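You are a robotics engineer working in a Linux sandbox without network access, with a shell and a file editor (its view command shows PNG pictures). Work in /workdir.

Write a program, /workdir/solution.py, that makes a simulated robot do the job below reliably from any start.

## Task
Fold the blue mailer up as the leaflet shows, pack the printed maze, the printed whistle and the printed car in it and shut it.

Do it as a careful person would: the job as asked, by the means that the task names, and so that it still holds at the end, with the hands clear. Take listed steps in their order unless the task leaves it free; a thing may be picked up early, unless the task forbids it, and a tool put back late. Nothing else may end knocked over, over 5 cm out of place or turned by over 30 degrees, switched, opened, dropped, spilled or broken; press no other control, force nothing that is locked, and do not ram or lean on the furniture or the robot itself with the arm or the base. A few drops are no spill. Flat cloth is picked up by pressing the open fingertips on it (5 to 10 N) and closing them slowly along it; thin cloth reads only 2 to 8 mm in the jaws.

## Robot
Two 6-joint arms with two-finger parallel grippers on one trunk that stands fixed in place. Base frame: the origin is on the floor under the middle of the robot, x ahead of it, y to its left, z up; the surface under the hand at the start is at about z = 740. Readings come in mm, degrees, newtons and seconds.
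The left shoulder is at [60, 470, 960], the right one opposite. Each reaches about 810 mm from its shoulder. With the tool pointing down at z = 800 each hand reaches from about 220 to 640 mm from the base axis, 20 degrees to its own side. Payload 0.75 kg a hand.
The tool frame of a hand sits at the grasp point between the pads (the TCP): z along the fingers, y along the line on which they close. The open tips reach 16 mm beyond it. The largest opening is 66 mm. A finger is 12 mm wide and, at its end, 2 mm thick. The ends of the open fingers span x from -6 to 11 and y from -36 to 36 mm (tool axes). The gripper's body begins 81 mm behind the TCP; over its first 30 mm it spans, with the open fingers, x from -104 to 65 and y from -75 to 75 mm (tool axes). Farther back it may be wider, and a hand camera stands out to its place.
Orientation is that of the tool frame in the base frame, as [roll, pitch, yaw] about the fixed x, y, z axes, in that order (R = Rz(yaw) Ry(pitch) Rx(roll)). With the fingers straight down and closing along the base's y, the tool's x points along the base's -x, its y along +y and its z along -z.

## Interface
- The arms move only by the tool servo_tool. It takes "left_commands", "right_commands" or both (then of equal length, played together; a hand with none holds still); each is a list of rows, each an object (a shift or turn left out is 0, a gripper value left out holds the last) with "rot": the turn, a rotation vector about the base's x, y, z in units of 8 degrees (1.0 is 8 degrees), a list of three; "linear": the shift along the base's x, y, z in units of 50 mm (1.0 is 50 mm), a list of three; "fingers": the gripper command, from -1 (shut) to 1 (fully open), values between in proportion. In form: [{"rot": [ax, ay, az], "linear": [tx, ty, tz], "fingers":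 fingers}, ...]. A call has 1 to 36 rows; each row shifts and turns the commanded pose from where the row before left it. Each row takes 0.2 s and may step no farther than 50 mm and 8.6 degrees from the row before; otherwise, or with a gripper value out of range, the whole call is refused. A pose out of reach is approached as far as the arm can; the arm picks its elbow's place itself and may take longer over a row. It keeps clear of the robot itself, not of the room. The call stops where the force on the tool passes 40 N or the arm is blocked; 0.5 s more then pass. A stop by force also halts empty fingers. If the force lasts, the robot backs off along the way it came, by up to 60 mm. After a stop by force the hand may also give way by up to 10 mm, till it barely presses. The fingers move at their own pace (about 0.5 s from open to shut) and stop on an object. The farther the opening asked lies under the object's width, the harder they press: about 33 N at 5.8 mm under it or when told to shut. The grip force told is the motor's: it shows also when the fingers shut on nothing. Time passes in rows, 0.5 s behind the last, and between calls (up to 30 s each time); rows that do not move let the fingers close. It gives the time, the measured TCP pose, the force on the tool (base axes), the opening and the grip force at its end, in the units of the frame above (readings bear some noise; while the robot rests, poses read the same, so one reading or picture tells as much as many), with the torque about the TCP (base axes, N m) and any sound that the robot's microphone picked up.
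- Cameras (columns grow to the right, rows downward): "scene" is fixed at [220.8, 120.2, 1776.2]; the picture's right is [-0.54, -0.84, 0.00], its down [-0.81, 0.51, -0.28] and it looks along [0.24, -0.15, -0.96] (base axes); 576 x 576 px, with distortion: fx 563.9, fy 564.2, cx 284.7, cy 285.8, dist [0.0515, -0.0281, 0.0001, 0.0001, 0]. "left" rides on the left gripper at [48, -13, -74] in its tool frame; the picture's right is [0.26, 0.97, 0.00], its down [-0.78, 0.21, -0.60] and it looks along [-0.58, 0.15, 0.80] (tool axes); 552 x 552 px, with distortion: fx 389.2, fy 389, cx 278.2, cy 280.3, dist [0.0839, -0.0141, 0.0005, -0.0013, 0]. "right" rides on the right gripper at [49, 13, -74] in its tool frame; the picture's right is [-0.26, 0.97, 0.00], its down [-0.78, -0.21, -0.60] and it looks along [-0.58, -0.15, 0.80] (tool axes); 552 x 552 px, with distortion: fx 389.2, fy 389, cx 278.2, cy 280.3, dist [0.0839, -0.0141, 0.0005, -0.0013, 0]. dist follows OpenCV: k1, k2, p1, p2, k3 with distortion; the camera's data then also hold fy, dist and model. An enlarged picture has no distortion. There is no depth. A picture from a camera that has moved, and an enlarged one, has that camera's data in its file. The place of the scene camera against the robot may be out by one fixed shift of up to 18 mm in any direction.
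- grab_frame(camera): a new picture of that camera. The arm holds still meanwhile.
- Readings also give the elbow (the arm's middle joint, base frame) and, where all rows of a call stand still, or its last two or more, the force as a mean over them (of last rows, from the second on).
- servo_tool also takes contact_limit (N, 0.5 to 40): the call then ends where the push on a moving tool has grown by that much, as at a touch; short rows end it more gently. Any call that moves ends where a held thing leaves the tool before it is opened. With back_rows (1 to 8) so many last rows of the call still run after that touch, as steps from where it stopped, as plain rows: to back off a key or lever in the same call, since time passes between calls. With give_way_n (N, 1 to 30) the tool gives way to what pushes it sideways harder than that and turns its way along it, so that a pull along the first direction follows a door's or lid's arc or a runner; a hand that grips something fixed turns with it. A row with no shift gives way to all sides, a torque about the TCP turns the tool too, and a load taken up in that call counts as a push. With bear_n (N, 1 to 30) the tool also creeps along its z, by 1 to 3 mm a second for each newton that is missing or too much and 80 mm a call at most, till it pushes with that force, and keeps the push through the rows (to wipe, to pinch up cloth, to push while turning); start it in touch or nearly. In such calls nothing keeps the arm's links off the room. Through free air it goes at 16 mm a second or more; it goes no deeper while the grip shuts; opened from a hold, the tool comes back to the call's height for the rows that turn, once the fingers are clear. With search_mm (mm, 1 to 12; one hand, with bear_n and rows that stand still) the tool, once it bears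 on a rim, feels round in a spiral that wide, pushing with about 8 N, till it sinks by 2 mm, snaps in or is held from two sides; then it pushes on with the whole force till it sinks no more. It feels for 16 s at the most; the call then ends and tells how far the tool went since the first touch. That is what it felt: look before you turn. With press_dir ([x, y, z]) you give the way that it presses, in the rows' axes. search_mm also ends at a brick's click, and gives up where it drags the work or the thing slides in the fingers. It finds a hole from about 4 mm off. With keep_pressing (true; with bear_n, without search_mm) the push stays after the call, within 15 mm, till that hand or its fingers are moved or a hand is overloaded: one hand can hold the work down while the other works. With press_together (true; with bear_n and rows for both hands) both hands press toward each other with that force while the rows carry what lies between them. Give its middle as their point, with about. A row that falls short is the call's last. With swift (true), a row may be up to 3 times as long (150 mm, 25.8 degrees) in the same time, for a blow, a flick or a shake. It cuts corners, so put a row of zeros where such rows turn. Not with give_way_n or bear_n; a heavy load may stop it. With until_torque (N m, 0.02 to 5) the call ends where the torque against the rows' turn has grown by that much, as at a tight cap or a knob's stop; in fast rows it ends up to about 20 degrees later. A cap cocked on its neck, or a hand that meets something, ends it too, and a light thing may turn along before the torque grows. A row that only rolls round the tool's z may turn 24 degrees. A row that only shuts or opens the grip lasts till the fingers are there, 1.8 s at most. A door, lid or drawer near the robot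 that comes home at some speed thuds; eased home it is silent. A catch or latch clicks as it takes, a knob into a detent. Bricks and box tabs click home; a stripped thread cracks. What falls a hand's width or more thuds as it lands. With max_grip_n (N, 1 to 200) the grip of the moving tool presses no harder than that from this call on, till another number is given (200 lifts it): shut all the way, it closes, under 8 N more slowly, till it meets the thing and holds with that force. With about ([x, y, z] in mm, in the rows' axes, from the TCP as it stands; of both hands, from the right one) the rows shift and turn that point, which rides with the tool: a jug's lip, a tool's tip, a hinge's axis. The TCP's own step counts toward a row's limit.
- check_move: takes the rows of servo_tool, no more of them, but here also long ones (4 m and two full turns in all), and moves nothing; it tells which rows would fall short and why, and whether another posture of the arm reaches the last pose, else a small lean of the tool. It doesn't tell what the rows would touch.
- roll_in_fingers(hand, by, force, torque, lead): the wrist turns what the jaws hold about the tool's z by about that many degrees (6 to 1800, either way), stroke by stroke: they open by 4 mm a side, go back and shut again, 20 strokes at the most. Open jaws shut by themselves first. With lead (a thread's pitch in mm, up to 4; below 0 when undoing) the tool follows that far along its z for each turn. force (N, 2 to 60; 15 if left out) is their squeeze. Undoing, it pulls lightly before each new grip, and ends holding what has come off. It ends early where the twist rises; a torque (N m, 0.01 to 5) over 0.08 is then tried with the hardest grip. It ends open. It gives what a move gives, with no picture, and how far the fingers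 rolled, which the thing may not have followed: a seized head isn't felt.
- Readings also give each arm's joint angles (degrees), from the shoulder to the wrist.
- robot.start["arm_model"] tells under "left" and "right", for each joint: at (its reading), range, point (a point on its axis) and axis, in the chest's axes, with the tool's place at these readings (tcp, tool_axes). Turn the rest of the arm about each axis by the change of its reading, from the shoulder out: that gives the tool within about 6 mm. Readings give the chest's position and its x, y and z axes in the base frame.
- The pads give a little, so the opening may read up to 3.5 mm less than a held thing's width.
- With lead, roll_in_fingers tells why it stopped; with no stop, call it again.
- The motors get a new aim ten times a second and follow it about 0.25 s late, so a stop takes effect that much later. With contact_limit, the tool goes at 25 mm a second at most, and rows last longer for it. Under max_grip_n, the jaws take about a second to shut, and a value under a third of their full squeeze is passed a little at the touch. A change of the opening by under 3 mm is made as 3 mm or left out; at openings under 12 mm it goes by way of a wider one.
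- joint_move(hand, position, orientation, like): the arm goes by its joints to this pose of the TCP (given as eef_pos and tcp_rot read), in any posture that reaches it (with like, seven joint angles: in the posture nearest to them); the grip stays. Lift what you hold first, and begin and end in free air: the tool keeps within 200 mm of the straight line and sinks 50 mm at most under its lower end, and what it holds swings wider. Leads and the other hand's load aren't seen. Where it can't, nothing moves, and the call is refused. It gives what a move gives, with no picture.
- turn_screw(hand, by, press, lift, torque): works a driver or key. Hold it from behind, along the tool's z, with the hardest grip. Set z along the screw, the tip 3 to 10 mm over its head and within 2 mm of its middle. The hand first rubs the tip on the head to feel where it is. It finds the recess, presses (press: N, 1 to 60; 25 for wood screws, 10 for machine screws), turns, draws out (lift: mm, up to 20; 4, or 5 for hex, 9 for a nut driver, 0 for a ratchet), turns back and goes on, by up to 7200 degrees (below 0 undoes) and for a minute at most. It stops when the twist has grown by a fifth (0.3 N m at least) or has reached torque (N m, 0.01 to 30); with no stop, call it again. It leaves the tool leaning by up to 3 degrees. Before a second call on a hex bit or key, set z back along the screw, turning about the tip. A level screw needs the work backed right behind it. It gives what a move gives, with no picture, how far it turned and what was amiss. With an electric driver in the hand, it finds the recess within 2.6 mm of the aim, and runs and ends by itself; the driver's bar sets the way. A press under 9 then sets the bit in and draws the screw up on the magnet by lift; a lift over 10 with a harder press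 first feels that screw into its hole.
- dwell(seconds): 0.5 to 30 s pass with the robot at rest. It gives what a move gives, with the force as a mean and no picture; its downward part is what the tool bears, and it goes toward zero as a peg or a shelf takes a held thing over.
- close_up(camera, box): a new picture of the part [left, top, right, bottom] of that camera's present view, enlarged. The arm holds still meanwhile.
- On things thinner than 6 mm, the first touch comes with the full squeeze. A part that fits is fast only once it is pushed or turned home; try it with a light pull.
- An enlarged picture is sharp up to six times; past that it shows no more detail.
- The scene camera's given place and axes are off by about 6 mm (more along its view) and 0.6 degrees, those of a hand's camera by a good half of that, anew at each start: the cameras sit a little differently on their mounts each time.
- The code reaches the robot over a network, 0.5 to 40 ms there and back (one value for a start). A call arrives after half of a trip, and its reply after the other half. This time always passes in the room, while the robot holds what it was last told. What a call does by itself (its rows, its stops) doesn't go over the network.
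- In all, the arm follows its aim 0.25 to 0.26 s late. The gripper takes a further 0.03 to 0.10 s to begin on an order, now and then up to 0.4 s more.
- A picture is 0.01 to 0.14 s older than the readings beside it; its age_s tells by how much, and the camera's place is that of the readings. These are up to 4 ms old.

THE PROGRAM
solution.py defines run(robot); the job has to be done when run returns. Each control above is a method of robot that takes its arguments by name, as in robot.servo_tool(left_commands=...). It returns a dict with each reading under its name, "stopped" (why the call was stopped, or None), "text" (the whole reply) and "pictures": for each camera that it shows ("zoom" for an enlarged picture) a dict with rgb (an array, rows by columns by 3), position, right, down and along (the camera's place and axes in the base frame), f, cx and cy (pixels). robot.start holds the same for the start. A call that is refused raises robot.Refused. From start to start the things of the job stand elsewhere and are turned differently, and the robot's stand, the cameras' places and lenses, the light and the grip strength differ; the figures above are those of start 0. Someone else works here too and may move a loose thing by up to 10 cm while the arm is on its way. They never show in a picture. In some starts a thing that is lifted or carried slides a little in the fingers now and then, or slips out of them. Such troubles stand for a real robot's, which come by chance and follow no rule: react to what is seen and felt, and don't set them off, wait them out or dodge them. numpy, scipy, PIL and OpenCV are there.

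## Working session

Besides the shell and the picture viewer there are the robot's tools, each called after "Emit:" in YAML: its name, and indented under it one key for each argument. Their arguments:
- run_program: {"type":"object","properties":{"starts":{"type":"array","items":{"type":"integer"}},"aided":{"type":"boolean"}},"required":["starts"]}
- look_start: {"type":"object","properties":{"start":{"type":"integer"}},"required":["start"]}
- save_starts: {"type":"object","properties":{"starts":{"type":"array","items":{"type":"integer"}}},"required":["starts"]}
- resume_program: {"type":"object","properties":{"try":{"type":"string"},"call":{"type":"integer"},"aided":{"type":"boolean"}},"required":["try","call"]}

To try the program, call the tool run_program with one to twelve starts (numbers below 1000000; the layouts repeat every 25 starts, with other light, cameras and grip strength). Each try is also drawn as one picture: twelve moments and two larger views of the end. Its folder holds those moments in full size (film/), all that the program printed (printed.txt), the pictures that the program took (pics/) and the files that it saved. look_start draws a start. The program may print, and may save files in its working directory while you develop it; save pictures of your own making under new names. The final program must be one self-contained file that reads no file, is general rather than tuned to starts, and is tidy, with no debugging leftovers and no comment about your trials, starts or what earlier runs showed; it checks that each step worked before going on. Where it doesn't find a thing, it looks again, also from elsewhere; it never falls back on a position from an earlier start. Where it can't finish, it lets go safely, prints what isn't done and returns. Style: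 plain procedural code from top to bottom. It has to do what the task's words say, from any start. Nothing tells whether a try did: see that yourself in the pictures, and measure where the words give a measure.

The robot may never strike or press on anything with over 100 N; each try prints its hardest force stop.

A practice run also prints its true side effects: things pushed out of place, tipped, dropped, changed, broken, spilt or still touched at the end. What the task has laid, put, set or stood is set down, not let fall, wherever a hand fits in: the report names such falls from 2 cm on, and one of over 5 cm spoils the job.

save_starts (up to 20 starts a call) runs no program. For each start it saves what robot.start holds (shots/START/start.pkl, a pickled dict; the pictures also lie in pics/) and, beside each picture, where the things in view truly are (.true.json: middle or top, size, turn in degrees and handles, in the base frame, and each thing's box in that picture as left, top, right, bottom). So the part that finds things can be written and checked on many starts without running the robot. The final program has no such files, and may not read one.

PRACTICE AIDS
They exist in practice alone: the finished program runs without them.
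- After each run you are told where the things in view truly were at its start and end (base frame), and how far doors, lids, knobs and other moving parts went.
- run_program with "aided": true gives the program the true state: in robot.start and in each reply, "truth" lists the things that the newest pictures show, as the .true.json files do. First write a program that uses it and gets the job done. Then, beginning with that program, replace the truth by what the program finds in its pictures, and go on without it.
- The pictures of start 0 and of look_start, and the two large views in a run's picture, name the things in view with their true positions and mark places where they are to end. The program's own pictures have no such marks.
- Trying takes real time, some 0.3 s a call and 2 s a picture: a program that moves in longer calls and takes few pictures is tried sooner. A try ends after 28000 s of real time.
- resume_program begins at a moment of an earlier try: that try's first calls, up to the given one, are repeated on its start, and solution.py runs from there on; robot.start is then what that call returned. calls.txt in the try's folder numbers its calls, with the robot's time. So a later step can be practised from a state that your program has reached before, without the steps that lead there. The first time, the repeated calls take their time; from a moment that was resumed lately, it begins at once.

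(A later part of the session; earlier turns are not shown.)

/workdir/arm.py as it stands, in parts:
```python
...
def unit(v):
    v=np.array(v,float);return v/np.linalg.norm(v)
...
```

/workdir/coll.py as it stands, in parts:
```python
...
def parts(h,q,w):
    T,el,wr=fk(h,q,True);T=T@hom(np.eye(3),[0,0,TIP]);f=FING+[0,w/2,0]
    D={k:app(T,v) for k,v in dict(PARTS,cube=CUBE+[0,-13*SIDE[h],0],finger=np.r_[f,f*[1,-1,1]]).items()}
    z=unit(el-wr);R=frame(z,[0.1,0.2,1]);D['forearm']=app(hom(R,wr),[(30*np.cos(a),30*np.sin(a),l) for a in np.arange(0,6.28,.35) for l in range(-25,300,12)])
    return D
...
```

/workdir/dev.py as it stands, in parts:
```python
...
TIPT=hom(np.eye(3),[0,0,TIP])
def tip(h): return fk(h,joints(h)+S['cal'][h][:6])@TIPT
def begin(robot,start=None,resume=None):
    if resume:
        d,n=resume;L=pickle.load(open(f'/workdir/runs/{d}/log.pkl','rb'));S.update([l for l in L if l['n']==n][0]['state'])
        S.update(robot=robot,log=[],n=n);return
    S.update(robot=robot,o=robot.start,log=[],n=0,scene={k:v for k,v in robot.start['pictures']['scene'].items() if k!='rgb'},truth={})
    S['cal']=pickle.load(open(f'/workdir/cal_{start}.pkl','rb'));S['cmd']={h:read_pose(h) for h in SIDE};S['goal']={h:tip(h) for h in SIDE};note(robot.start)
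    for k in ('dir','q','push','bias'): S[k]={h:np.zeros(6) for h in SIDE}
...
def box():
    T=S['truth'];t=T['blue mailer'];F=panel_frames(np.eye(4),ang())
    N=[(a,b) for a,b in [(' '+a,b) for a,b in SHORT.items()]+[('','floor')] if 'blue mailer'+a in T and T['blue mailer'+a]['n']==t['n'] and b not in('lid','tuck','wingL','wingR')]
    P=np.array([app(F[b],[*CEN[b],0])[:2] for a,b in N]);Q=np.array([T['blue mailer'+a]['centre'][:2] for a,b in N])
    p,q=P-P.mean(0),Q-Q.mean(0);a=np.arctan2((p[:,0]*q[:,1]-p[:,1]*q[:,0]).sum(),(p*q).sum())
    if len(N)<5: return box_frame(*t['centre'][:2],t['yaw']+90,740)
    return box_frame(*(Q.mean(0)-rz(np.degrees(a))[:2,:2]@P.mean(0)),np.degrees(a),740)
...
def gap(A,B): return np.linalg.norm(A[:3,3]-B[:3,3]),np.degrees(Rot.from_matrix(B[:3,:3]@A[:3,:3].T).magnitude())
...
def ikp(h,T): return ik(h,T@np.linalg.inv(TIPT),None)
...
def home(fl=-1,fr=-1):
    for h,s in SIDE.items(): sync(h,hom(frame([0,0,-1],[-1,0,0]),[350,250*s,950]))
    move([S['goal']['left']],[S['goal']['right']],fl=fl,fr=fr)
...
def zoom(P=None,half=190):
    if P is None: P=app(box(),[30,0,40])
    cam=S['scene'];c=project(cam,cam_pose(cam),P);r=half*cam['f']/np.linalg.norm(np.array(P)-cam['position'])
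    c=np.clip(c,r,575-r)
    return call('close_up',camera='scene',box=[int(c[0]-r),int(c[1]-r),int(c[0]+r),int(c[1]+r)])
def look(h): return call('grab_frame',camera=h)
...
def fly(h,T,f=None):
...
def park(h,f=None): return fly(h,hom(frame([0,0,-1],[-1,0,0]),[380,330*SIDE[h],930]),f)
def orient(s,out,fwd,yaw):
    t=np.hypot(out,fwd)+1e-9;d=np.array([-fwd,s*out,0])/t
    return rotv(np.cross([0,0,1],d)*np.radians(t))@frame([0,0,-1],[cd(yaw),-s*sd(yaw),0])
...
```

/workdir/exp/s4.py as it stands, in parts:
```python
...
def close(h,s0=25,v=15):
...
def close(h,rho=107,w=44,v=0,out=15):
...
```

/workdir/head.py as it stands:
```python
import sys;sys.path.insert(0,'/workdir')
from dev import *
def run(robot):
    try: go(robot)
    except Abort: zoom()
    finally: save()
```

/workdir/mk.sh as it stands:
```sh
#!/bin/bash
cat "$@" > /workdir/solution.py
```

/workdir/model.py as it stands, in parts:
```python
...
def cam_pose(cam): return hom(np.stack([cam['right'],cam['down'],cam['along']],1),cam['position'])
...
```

View /workdir/view/a.png

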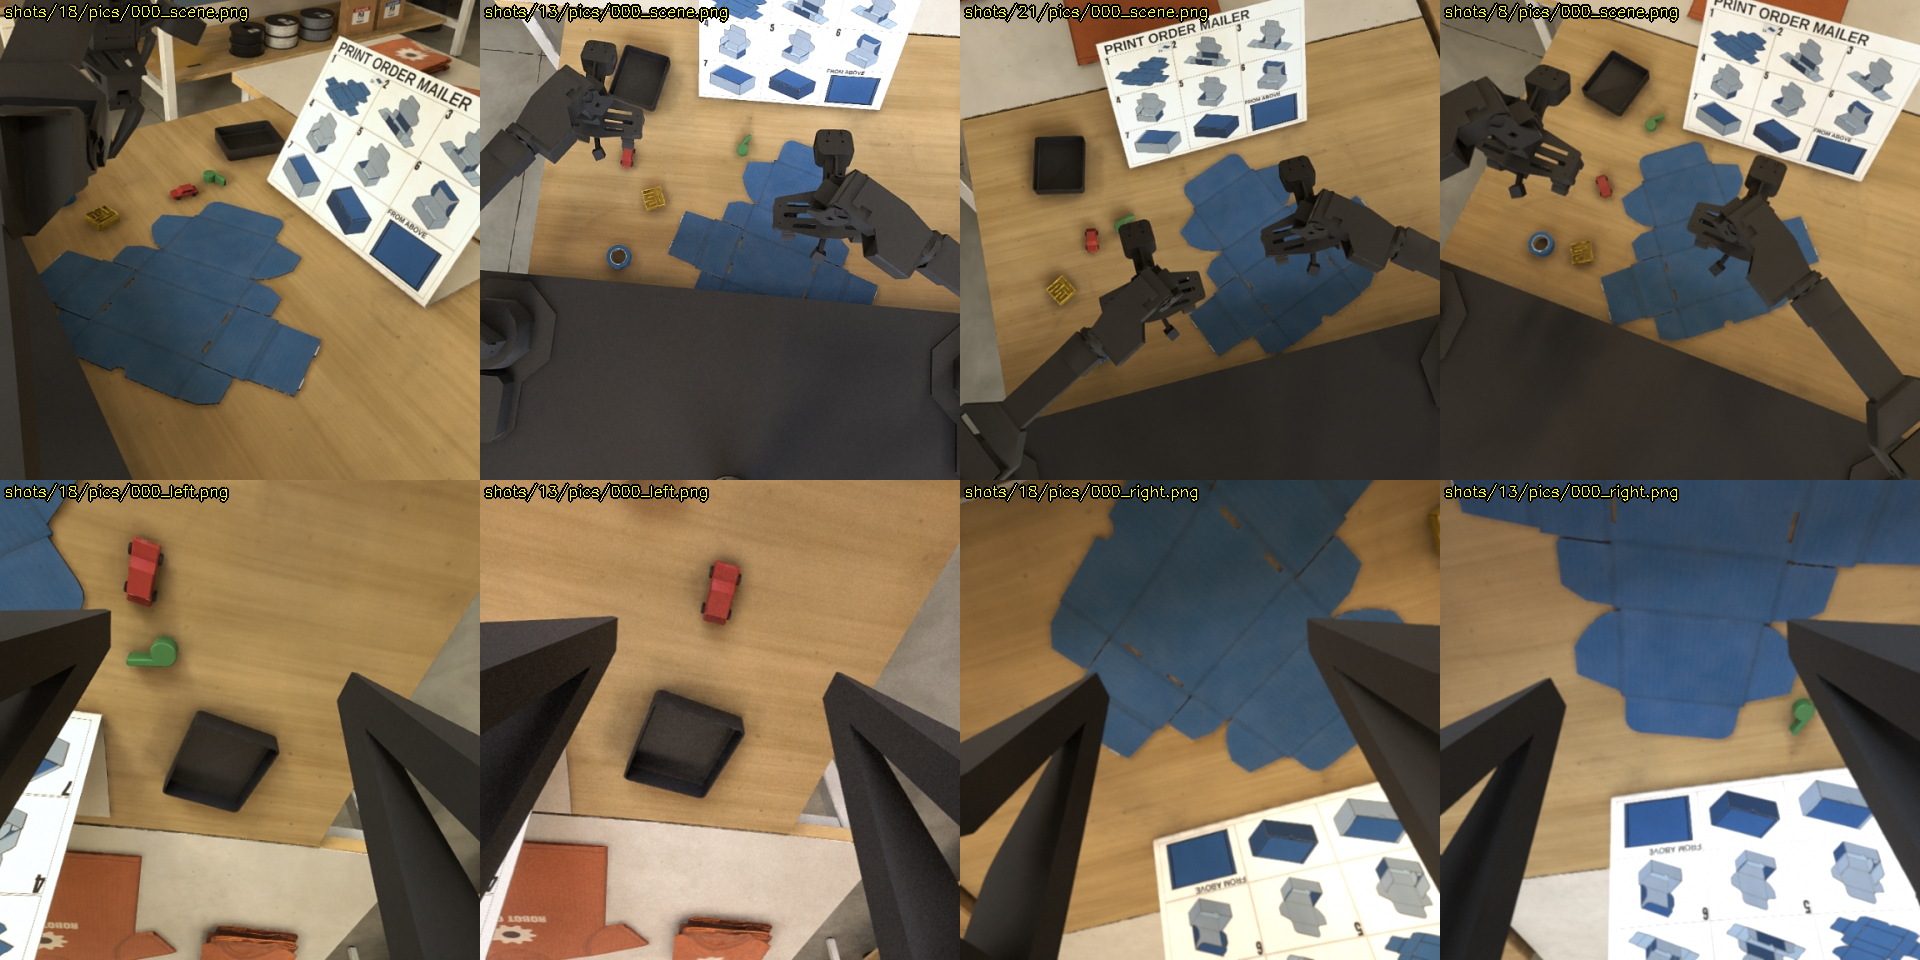

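```bash
cd /workdir
python3 - <<'EOF'
import pickle,numpy as np
pickle.dump({'left':np.zeros(12),'right':np.zeros(12)},open('/workdir/cal_zero.pkl','wb'))
EOF
cat > exp/e22.py <<'EOF'
def go(robot):
    import coll
    begin(robot,'zero');B=box();home(1,1);rng=np.random.default_rng(int(B[0,3]))
    park('left');park('right');zoom(app(B,[60,0,0]),270)
    for h,s in SIDE.items():
        c=look(h)['pictures'][h];M=np.linalg.inv(tip(h))@cam_pose(c);n=0
        while n<22:
            R=orient(s,rng.uniform(-5,75),rng.uniform(-20,40),rng.uniform(-110,200));ax=R@M[:3,:3]@unit([0,-.25,1])
            if ax[2]>-.5: continue
            p=app(B,[rng.uniform(0,110),s*rng.uniform(0,70),0])-ax*rng.uniform(220,320);T=hom(R,p-R@M[:3,3]);q=ikp(h,T)
            if gap(fk(h,q)@TIPT,T)[0]>.5 or q[4]<20 or q[4]>115 or abs(q[3])>160 or abs(q[5])>160 or q[2]<15: continue
            P=np.concatenate(list(coll.parts(h,q,66).values()))
            if P[:,2].min()<810 or P[:,0].max()>570 or np.hypot(np.maximum(P[:,0]-175,0),np.maximum(abs(P[:,2]-860)-30,0)).min()<40: continue
            try: fly(h,T,1 if n%4 else -.3)
            except Abort: continue
            look(h);n+=1
        park(h)
EOF
./mk.sh head.py exp/e22.py
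```

```text
(no output)
```

Emit:
run_program:
  starts: [0,8,13,18]
  aided: true

```text
start 0: the program ran to its end; ended at 259 s after 108 calls; force stops 0; side effects: none; picture: runs/062_start0/film.png
truly, at the start (base frame, mm): blue mailer middle [324.0, -118.0, 741.0], turned -102.0 degrees; printed maze middle [542.0, 275.0, 748.0], turned 166.0 degrees; blue mailer inside top [328.0, -119.0, 743.0], turned -102.0 degrees; printed whistle middle [515.0, 180.0, 748.0], turned -104.0 degrees; printed car middle [430.0, 184.0, 749.0], turned -164.0 degrees; blue mailer left outer wall middle [350.0, 5.0, 741.0], turned to -0.0 degrees (shut 90.0, open 0.0); blue mailer back wall middle [413.0, -137.0, 741.0], turned to -0.0 degrees (shut 90.0, open 0.0); blue mailer left back ear middle [436.0, -24.0, 741.0], turned to 0.0 degrees (shut 90.0, open 0.0); blue mailer front wall middle [234.0, -99.0, 741.0], turned to 0.0 degrees (shut 90.0, open 0.0); blue mailer left wall top middle [358.0, 40.0, 741.0], turned to 0.0 degrees (shut 90.0, open 0.0); blue mailer left front ear middle [260.0, 14.0, 741.0], turned to -0.0 degrees (shut 90.0, open 0.0); blue mailer left inner wall middle [365.0, 75.0, 741.0], turned to 0.0 degrees (shut 90.0, open 0.0); blue mailer right outer wall middle [297.0, -241.0, 741.0], turned to -0.0 degrees (shut 90.0, open 0.0); blue mailer lid middle [501.0, -156.0, 741.0], turned to -0.0 degrees (shut 90.0, open 0.0); blue mailer right back ear middle [387.0, -251.0, 741.0], turned to 0.0 degrees (shut 90.0, open 0.0); blue mailer left lid wing middle [524.0, -53.0, 741.0], turned to 0.0 degrees (shut 90.0, open 0.0)
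truly, at the end (base frame, mm): blue mailer middle [324.0, -118.0, 741.0], turned -102.0 degrees; printed maze middle [542.0, 275.0, 748.0], turned 166.0 degrees; blue mailer inside top [328.0, -119.0, 743.0], turned -102.0 degrees; printed whistle middle [515.0, 180.0, 748.0], turned -104.0 degrees; printed car middle [430.0, 184.0, 749.0], turned -164.0 degrees; blue mailer right back ear middle [387.0, -251.0, 741.0], turned to 0.0 degrees (shut 90.0, open 0.0); blue mailer right inner wall middle [282.0, -311.0, 741.0], turned to 0.0 degrees (shut 90.0, open 0.0); blue mailer right wall top middle [290.0, -276.0, 741.0], turned to 0.0 degrees (shut 90.0, open 0.0); blue mailer right outer wall middle [297.0, -241.0, 741.0], turned to -0.0 degrees (shut 90.0, open 0.0); blue mailer right lid wing middle [479.0, -260.0, 741.0], turned to 0.0 degrees (shut 90.0, open 0.0); transfer tape middle [285.0, 230.0, 750.0], turned -99.0 degrees; blue mailer back wall middle [413.0, -137.0, 741.0], turned to -0.0 degrees (shut 90.0, open 0.0); blue mailer right front ear middle [211.0, -213.0, 741.0], turned to -0.0 degrees (shut 90.0, open 0.0); blue mailer lid middle [501.0, -156.0, 741.0], turned to -0.0 degrees (shut 90.0, open 0.0); blue mailer left inner wall middle [365.0, 75.0, 741.0], turned to 0.0 degrees (shut 90.0, open 0.0); blue mailer tuck flap middle [585.0, -174.0, 741.0], turned to -0.0 degrees (shut 90.0, open 0.0)
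truly, parts that move: blue mailer left outer wall turns from 90 (shut) to 0 (open) degrees: -0 at the start, -0 to -0 on the way, -0 at the end; blue mailer back wall turns from 90 (shut) to 0 (open) degrees: -0 at the start, -0 to -0 on the way, -0 at the end; blue mailer left back ear turns from 90 (shut) to 0 (open) degrees: 0 at the start, 0 to 0 on the way, 0 at the end; blue mailer front wall turns from 90 (shut) to 0 (open) degrees: 0 at the start, 0 to 0 on the way, 0 at the end; blue mailer left wall top turns from 90 (shut) to 0 (open) degrees: 0 at the start, 0 to 0 on the way, 0 at the end; blue mailer left front ear turns from 90 (shut) to 0 (open) degrees: -0 at the start, -0 to -0 on the way, -0 at the end; blue mailer left inner wall turns from 90 (shut) to 0 (open) degrees: 0 at the start, 0 to 0 on the way, 0 at the end; blue mailer right outer wall turns from 90 (shut) to 0 (open) degrees: -0 at the start, -0 to -0 on the way, -0 at the end

start 8: the program ran to its end; ended at 338 s after 117 calls; force stops 0; side effects: none; picture: runs/062_start8/film.png
truly, at the start (base frame, mm): blue mailer middle [362.0, -28.0, 741.0], turned -52.0 degrees; printed maze middle [298.0, 242.0, 748.0], turned -149.0 degrees; blue mailer inside top [365.0, -25.0, 743.0], turned -52.0 degrees; printed whistle middle [643.0, 206.0, 748.0], turned -44.0 degrees; printed car middle [457.0, 259.0, 749.0], turned -139.0 degrees; blue mailer front wall middle [290.0, -84.0, 741.0], turned to 0.0 degrees (shut 90.0, open 0.0); blue mailer right outer wall middle [439.0, -127.0, 741.0], turned to -0.0 degrees (shut 90.0, open 0.0); blue mailer right front ear middle [362.0, -175.0, 741.0], turned to -0.0 degrees (shut 90.0, open 0.0); blue mailer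 back wall middle [434.0, 29.0, 741.0], turned to -0.0 degrees (shut 90.0, open 0.0); blue mailer left front ear middle [219.0, 8.0, 741.0], turned to -0.0 degrees (shut 90.0, open 0.0); blue mailer left outer wall middle [284.0, 72.0, 741.0], turned to -0.0 degrees (shut 90.0, open 0.0); blue mailer right wall top middle [461.0, -156.0, 741.0], turned to 0.0 degrees (shut 90.0, open 0.0); blue mailer right back ear middle [504.0, -64.0, 741.0], turned to 0.0 degrees (shut 90.0, open 0.0); blue mailer left back ear middle [362.0, 119.0, 741.0], turned to 0.0 degrees (shut 90.0, open 0.0); blue mailer left wall top middle [262.0, 100.0, 741.0], turned to 0.0 degrees (shut 90.0, open 0.0); blue mailer right inner wall middle [483.0, -183.0, 741.0], turned to 0.0 degrees (shut 90.0, open 0.0)
truly, at the end (base frame, mm): blue mailer middle [362.0, -28.0, 741.0], turned -52.0 degrees; printed maze middle [298.0, 242.0, 748.0], turned -149.0 degrees; blue mailer inside top [365.0, -25.0, 743.0], turned -52.0 degrees; printed whistle middle [643.0, 206.0, 748.0], turned -44.0 degrees; printed car middle [457.0, 259.0, 749.0], turned -139.0 degrees; transfer tape middle [285.0, 330.0, 750.0], turned -99.0 degrees; blue mailer right front ear middle [362.0, -175.0, 741.0], turned to -0.0 degrees (shut 90.0, open 0.0); blue mailer right inner wall middle [483.0, -183.0, 741.0], turned to 0.0 degrees (shut 90.0, open 0.0); blue mailer left lid wing middle [440.0, 168.0, 741.0], turned to 0.0 degrees (shut 90.0, open 0.0); blue mailer right wall top middle [461.0, -156.0, 741.0], turned to 0.0 degrees (shut 90.0, open 0.0); blue mailer right outer wall middle [439.0, -127.0, 741.0], turned to -0.0 degrees (shut 90.0, open 0.0); blue mailer left back ear middle [362.0, 119.0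, 741.0], turned to 0.0 degrees (shut 90.0, open 0.0); blue mailer left inner wall middle [241.0, 128.0, 741.0], turned to 0.0 degrees (shut 90.0, open 0.0); blue mailer left wall top middle [262.0, 100.0, 741.0], turned to 0.0 degrees (shut 90.0, open 0.0); blue mailer front wall middle [290.0, -84.0, 741.0], turned to 0.0 degrees (shut 90.0, open 0.0); blue mailer tuck flap middle [573.0, 137.0, 741.0], turned to -0.0 degrees (shut 90.0, open 0.0)
truly, parts that move: blue mailer front wall turns from 90 (shut) to 0 (open) degrees: 0 at the start, 0 to 0 on the way, 0 at the end; blue mailer right outer wall turns from 90 (shut) to 0 (open) degrees: -0 at the start, -0 to -0 on the way, -0 at the end; blue mailer right front ear turns from 90 (shut) to 0 (open) degrees: -0 at the start, -0 to -0 on the way, -0 at the end; blue mailer back wall turns from 90 (shut) to 0 (open) degrees: -0 at the start, -0 to -0 on the way, -0 at the end; blue mailer left front ear turns from 90 (shut) to 0 (open) degrees: -0 at the start, -0 to -0 on the way, -0 at the end; blue mailer left outer wall turns from 90 (shut) to 0 (open) degrees: -0 at the start, -0 to -0 on the way, -0 at the end; blue mailer right wall top turns from 90 (shut) to 0 (open) degrees: 0 at the start, 0 to 0 on the way, 0 at the end; blue mailer right back ear turns from 90 (shut) to 0 (open) degrees: 0 at the start, 0 to 0 on the way, 0 at the end

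start 13: the program ran to its end; ended at 244 s after 105 calls; force stops 0; side effects: none; picture: runs/062_start13/film.png
truly, at the start (base frame, mm): blue mailer middle [238.0, -60.0, 741.0], turned -107.0 degrees; printed maze middle [374.0, 218.0, 748.0], turned -160.0 degrees; blue mailer inside top [242.0, -61.0, 743.0], turned -107.0 degrees; printed whistle middle [515.0, 20.0, 748.0], turned -36.0 degrees; printed car middle [468.0, 289.0, 749.0], turned 177.0 degrees; transfer tape middle [235.0, 280.0, 750.0], turned -99.0 degrees; blue mailer left inner wall middle [294.0, 129.0, 741.0], turned to 0.0 degrees (shut 90.0, open 0.0); blue mailer back wall middle [326.0, -86.0, 741.0], turned to -0.0 degrees (shut 90.0, open 0.0); blue mailer left wall top middle [284.0, 95.0, 741.0], turned to 0.0 degrees (shut 90.0, open 0.0); tape tray middle [655.0, 280.0, 754.0], turned 168.0 degrees; blue mailer right back ear middle [292.0, -197.0, 741.0], turned to 0.0 degrees (shut 90.0, open 0.0); blue mailer right outer wall middle [202.0, -181.0, 741.0], turned to -0.0 degrees (shut 90.0, open 0.0); blue mailer lid middle [412.0, -111.0, 741.0], turned to -0.0 degrees (shut 90.0, open 0.0); blue mailer front wall middle [151.0, -34.0, 741.0], turned to 0.0 degrees (shut 90.0, open 0.0); blue mailer left back ear middle [358.0, 26.0, 741.0], turned to 0.0 degrees (shut 90.0, open 0.0); blue mailer right wall top middle [192.0, -215.0, 741.0], turned to 0.0 degrees (shut 90.0, open 0.0)
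truly, at the end (base frame, mm): blue mailer middle [238.0, -60.0, 741.0], turned -107.0 degrees; printed maze middle [374.0, 218.0, 748.0], turned -160.0 degrees; blue mailer inside top [242.0, -61.0, 743.0], turned -107.0 degrees; printed whistle middle [515.0, 20.0, 748.0], turned -36.0 degrees; printed car middle [468.0, 289.0, 749.0], turned 177.0 degrees; blue mailer right lid wing middle [383.0, -213.0, 741.0], turned to 0.0 degrees (shut 90.0, open 0.0); transfer tape middle [235.0, 280.0, 750.0], turned -99.0 degrees; blue mailer right back ear middle [292.0, -197.0, 741.0], turned to 0.0 degrees (shut 90.0, open 0.0); blue mailer right inner wall middle [182.0, -249.0, 741.0], turned to 0.0 degrees (shut 90.0, open 0.0); blue mailer right wall top middle [192.0, -215.0, 741.0], turned to 0.0 degrees (shut 90.0, open 0.0); blue mailer left inner wall middle [294.0, 129.0, 741.0], turned to 0.0 degrees (shut 90.0, open 0.0); blue mailer lid middle [412.0, -111.0, 741.0], turned to -0.0 degrees (shut 90.0, open 0.0); blue mailer tuck flap middle [495.0, -136.0, 741.0], turned to -0.0 degrees (shut 90.0, open 0.0); blue mailer right outer wall middle [202.0, -181.0, 741.0], turned to -0.0 degrees (shut 90.0, open 0.0); blue mailer back wall middle [326.0, -86.0, 741.0], turned to -0.0 degrees (shut 90.0, open 0.0); blue mailer left wall top middle [284.0, 95.0, 741.0], turned to 0.0 degrees (shut 90.0, open 0.0)
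truly, parts that move: blue mailer left inner wall turns from 90 (shut) to 0 (open) degrees: 0 at the start, 0 to 0 on the way, 0 at the end; blue mailer back wall turns from 90 (shut) to 0 (open) degrees: -0 at the start, -0 to -0 on the way, -0 at the end; blue mailer left wall top turns from 90 (shut) to 0 (open) degrees: 0 at the start, 0 to 0 on the way, 0 at the end; blue mailer right back ear turns from 90 (shut) to 0 (open) degrees: 0 at the start, 0 to 0 on the way, 0 at the end; blue mailer right outer wall turns from 90 (shut) to 0 (open) degrees: -0 at the start, -0 to -0 on the way, -0 at the end; blue mailer lid turns from 90 (shut) to 0 (open) degrees: -0 at the start, -0 to -0 on the way, -0 at the end; blue mailer front wall turns from 90 (shut) to 0 (open) degrees: 0 at the start, 0 to 0 on the way, 0 at the end; blue mailer left back ear turns from 90 (shut) to 0 (open) degrees: 0 at the start, 0 to 0 on the way, 0 at the end

start 18: the program ran to its end; ended at 287 s after 112 calls; force stops 0; side effects: none; picture: runs/062_start18/film.png
truly, at the start (base frame, mm): blue mailer middle [328.0, -47.0, 741.0], turned -56.0 degrees; printed maze middle [327.0, 223.0, 748.0], turned -163.0 degrees; blue mailer inside top [332.0, -45.0, 743.0], turned -56.0 degrees; printed whistle middle [565.0, 237.0, 748.0], turned -79.0 degrees; printed car middle [494.0, 227.0, 749.0], turned 174.0 degrees; transfer tape middle [285.0, 330.0, 750.0], turned -99.0 degrees; blue mailer left lid wing middle [421.0, 142.0, 741.0], turned to 0.0 degrees (shut 90.0, open 0.0); blue mailer front wall middle [253.0, -98.0, 741.0], turned to 0.0 degrees (shut 90.0, open 0.0); blue mailer left front ear middle [189.0, -1.0, 741.0], turned to -0.0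 degrees (shut 90.0, open 0.0); blue mailer left outer wall middle [258.0, 58.0, 741.0], turned to -0.0 degrees (shut 90.0, open 0.0); blue mailer tuck flap middle [551.0, 102.0, 741.0], turned to -0.0 degrees (shut 90.0, open 0.0); blue mailer left back ear middle [339.0, 100.0, 741.0], turned to 0.0 degrees (shut 90.0, open 0.0); blue mailer back wall middle [405.0, 4.0, 741.0], turned to -0.0 degrees (shut 90.0, open 0.0); blue mailer left wall top middle [238.0, 87.0, 741.0], turned to 0.0 degrees (shut 90.0, open 0.0); blue mailer right front ear middle [318.0, -194.0, 741.0], turned to -0.0 degrees (shut 90.0, open 0.0); blue mailer lid middle [479.0, 54.0, 741.0], turned to -0.0 degrees (shut 90.0, open 0.0)
truly, at the end (base frame, mm): blue mailer middle [328.0, -47.0, 741.0], turned -56.0 degrees; printed maze middle [327.0, 223.0, 748.0], turned -163.0 degrees; blue mailer inside top [332.0, -45.0, 743.0], turned -56.0 degrees; transfer tape middle [285.0, 330.0, 750.0], turned -99.0 degrees; blue mailer right inner wall middle [438.0, -211.0, 741.0], turned to 0.0 degrees (shut 90.0, open 0.0); blue mailer right front ear middle [318.0, -194.0, 741.0], turned to -0.0 degrees (shut 90.0, open 0.0); blue mailer right wall top middle [418.0, -182.0, 741.0], turned to 0.0 degrees (shut 90.0, open 0.0); blue mailer right outer wall middle [399.0, -152.0, 741.0], turned to -0.0 degrees (shut 90.0, open 0.0); blue mailer left lid wing middle [421.0, 142.0, 741.0], turned to 0.0 degrees (shut 90.0, open 0.0); blue mailer left back ear middle [339.0, 100.0, 741.0], turned to 0.0 degrees (shut 90.0, open 0.0); blue mailer right back ear middle [468.0, -93.0, 741.0], turned to 0.0 degrees (shut 90.0, open 0.0); blue mailer front wall middle [253.0, -98.0, 741.0],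 turned to 0.0 degrees (shut 90.0, open 0.0); blue mailer left inner wall middle [219.0, 117.0, 741.0], turned to 0.0 degrees (shut 90.0, open 0.0); blue mailer left wall top middle [238.0, 87.0, 741.0], turned to 0.0 degrees (shut 90.0, open 0.0); blue mailer tuck flap middle [551.0, 102.0, 741.0], turned to -0.0 degrees (shut 90.0, open 0.0); blue mailer lid middle [479.0, 54.0, 741.0], turned to -0.0 degrees (shut 90.0, open 0.0)
truly, parts that move: blue mailer left lid wing turns from 90 (shut) to 0 (open) degrees: 0 at the start, 0 to 0 on the way, 0 at the end; blue mailer front wall turns from 90 (shut) to 0 (open) degrees: 0 at the start, 0 to 0 on the way, 0 at the end; blue mailer left front ear turns from 90 (shut) to 0 (open) degrees: -0 at the start, -0 to -0 on the way, -0 at the end; blue mailer left outer wall turns from 90 (shut) to 0 (open) degrees: -0 at the start, -0 to -0 on the way, -0 at the end; blue mailer tuck flap turns from 90 (shut) to 0 (open) degrees: -0 at the start, -0 to -0 on the way, -0 at the end; blue mailer left back ear turns from 90 (shut) to 0 (open) degrees: 0 at the start, 0 to 0 on the way, 0 at the end; blue mailer back wall turns from 90 (shut) to 0 (open) degrees: -0 at the start, -0 to -0 on the way, -0 at the end; blue mailer left wall top turns from 90 (shut) to 0 (open) degrees: 0 at the start, 0 to 0 on the way, 0 at the end
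```

```bash
cd /workdir; ls; wc -l *.py exp/*.py tools/*.py; nproc; free -g
```

```text
__pycache__
arm.py
cal_3.pkl
cal_6.pkl
cal_zero.pkl
coll.py
dev.py
exp
head.py
kin.py
lib0.py
mk.sh
model.py
pics
res.sh
runs
shots
solution.py
start0
tools
view
   38 arm.py
   38 coll.py
  180 dev.py
    6 head.py
   16 kin.py
   45 lib0.py
   93 model.py
   23 solution.py
   31 exp/e1.py
   18 exp/e10.py
   14 exp/e11.py
   13 exp/e12.py
    5 exp/e13.py
    4 exp/e14.py
    6 exp/e15.py
   10 exp/e16.py
    4 exp/e17.py
   11 exp/e18.py
    4 exp/e19.py
   23 exp/e2.py
   21 exp/e20.py
    3 exp/e21.py
   17 exp/e22.py
   20 exp/e3.py
   14 exp/e4.py
   17 exp/e5.py
   15 exp/e6.py
   23 exp/e7.py
   28 exp/e8.py
   27 exp/e9.py
   20 exp/s1.py
   44 exp/s2.py
  128 exp/s3.py
  230 exp/s4.py
    8 tools/angs.py
   16 tools/cal.py
   27 tools/cal2.py
   14 tools/cal3.py
   11 tools/cen.py
   16 tools/geo.py
    5 tools/heard.py
   13 tools/lay.py
   17 tools/mont.py
   77 tools/plan.py
   15 tools/rd.py
   24 tools/rect.py
   23 tools/toolview.py
   26 tools/trk.py
    8 tools/trk2.py
   25 tools/trk3.py
   21 tools/trk4.py
   11 tools/trk5.py
 1546 total
2
               total        used        free      shared  buff/cache   available
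Mem:               3           0           3           0           0           3
Swap:              0           0           0
```

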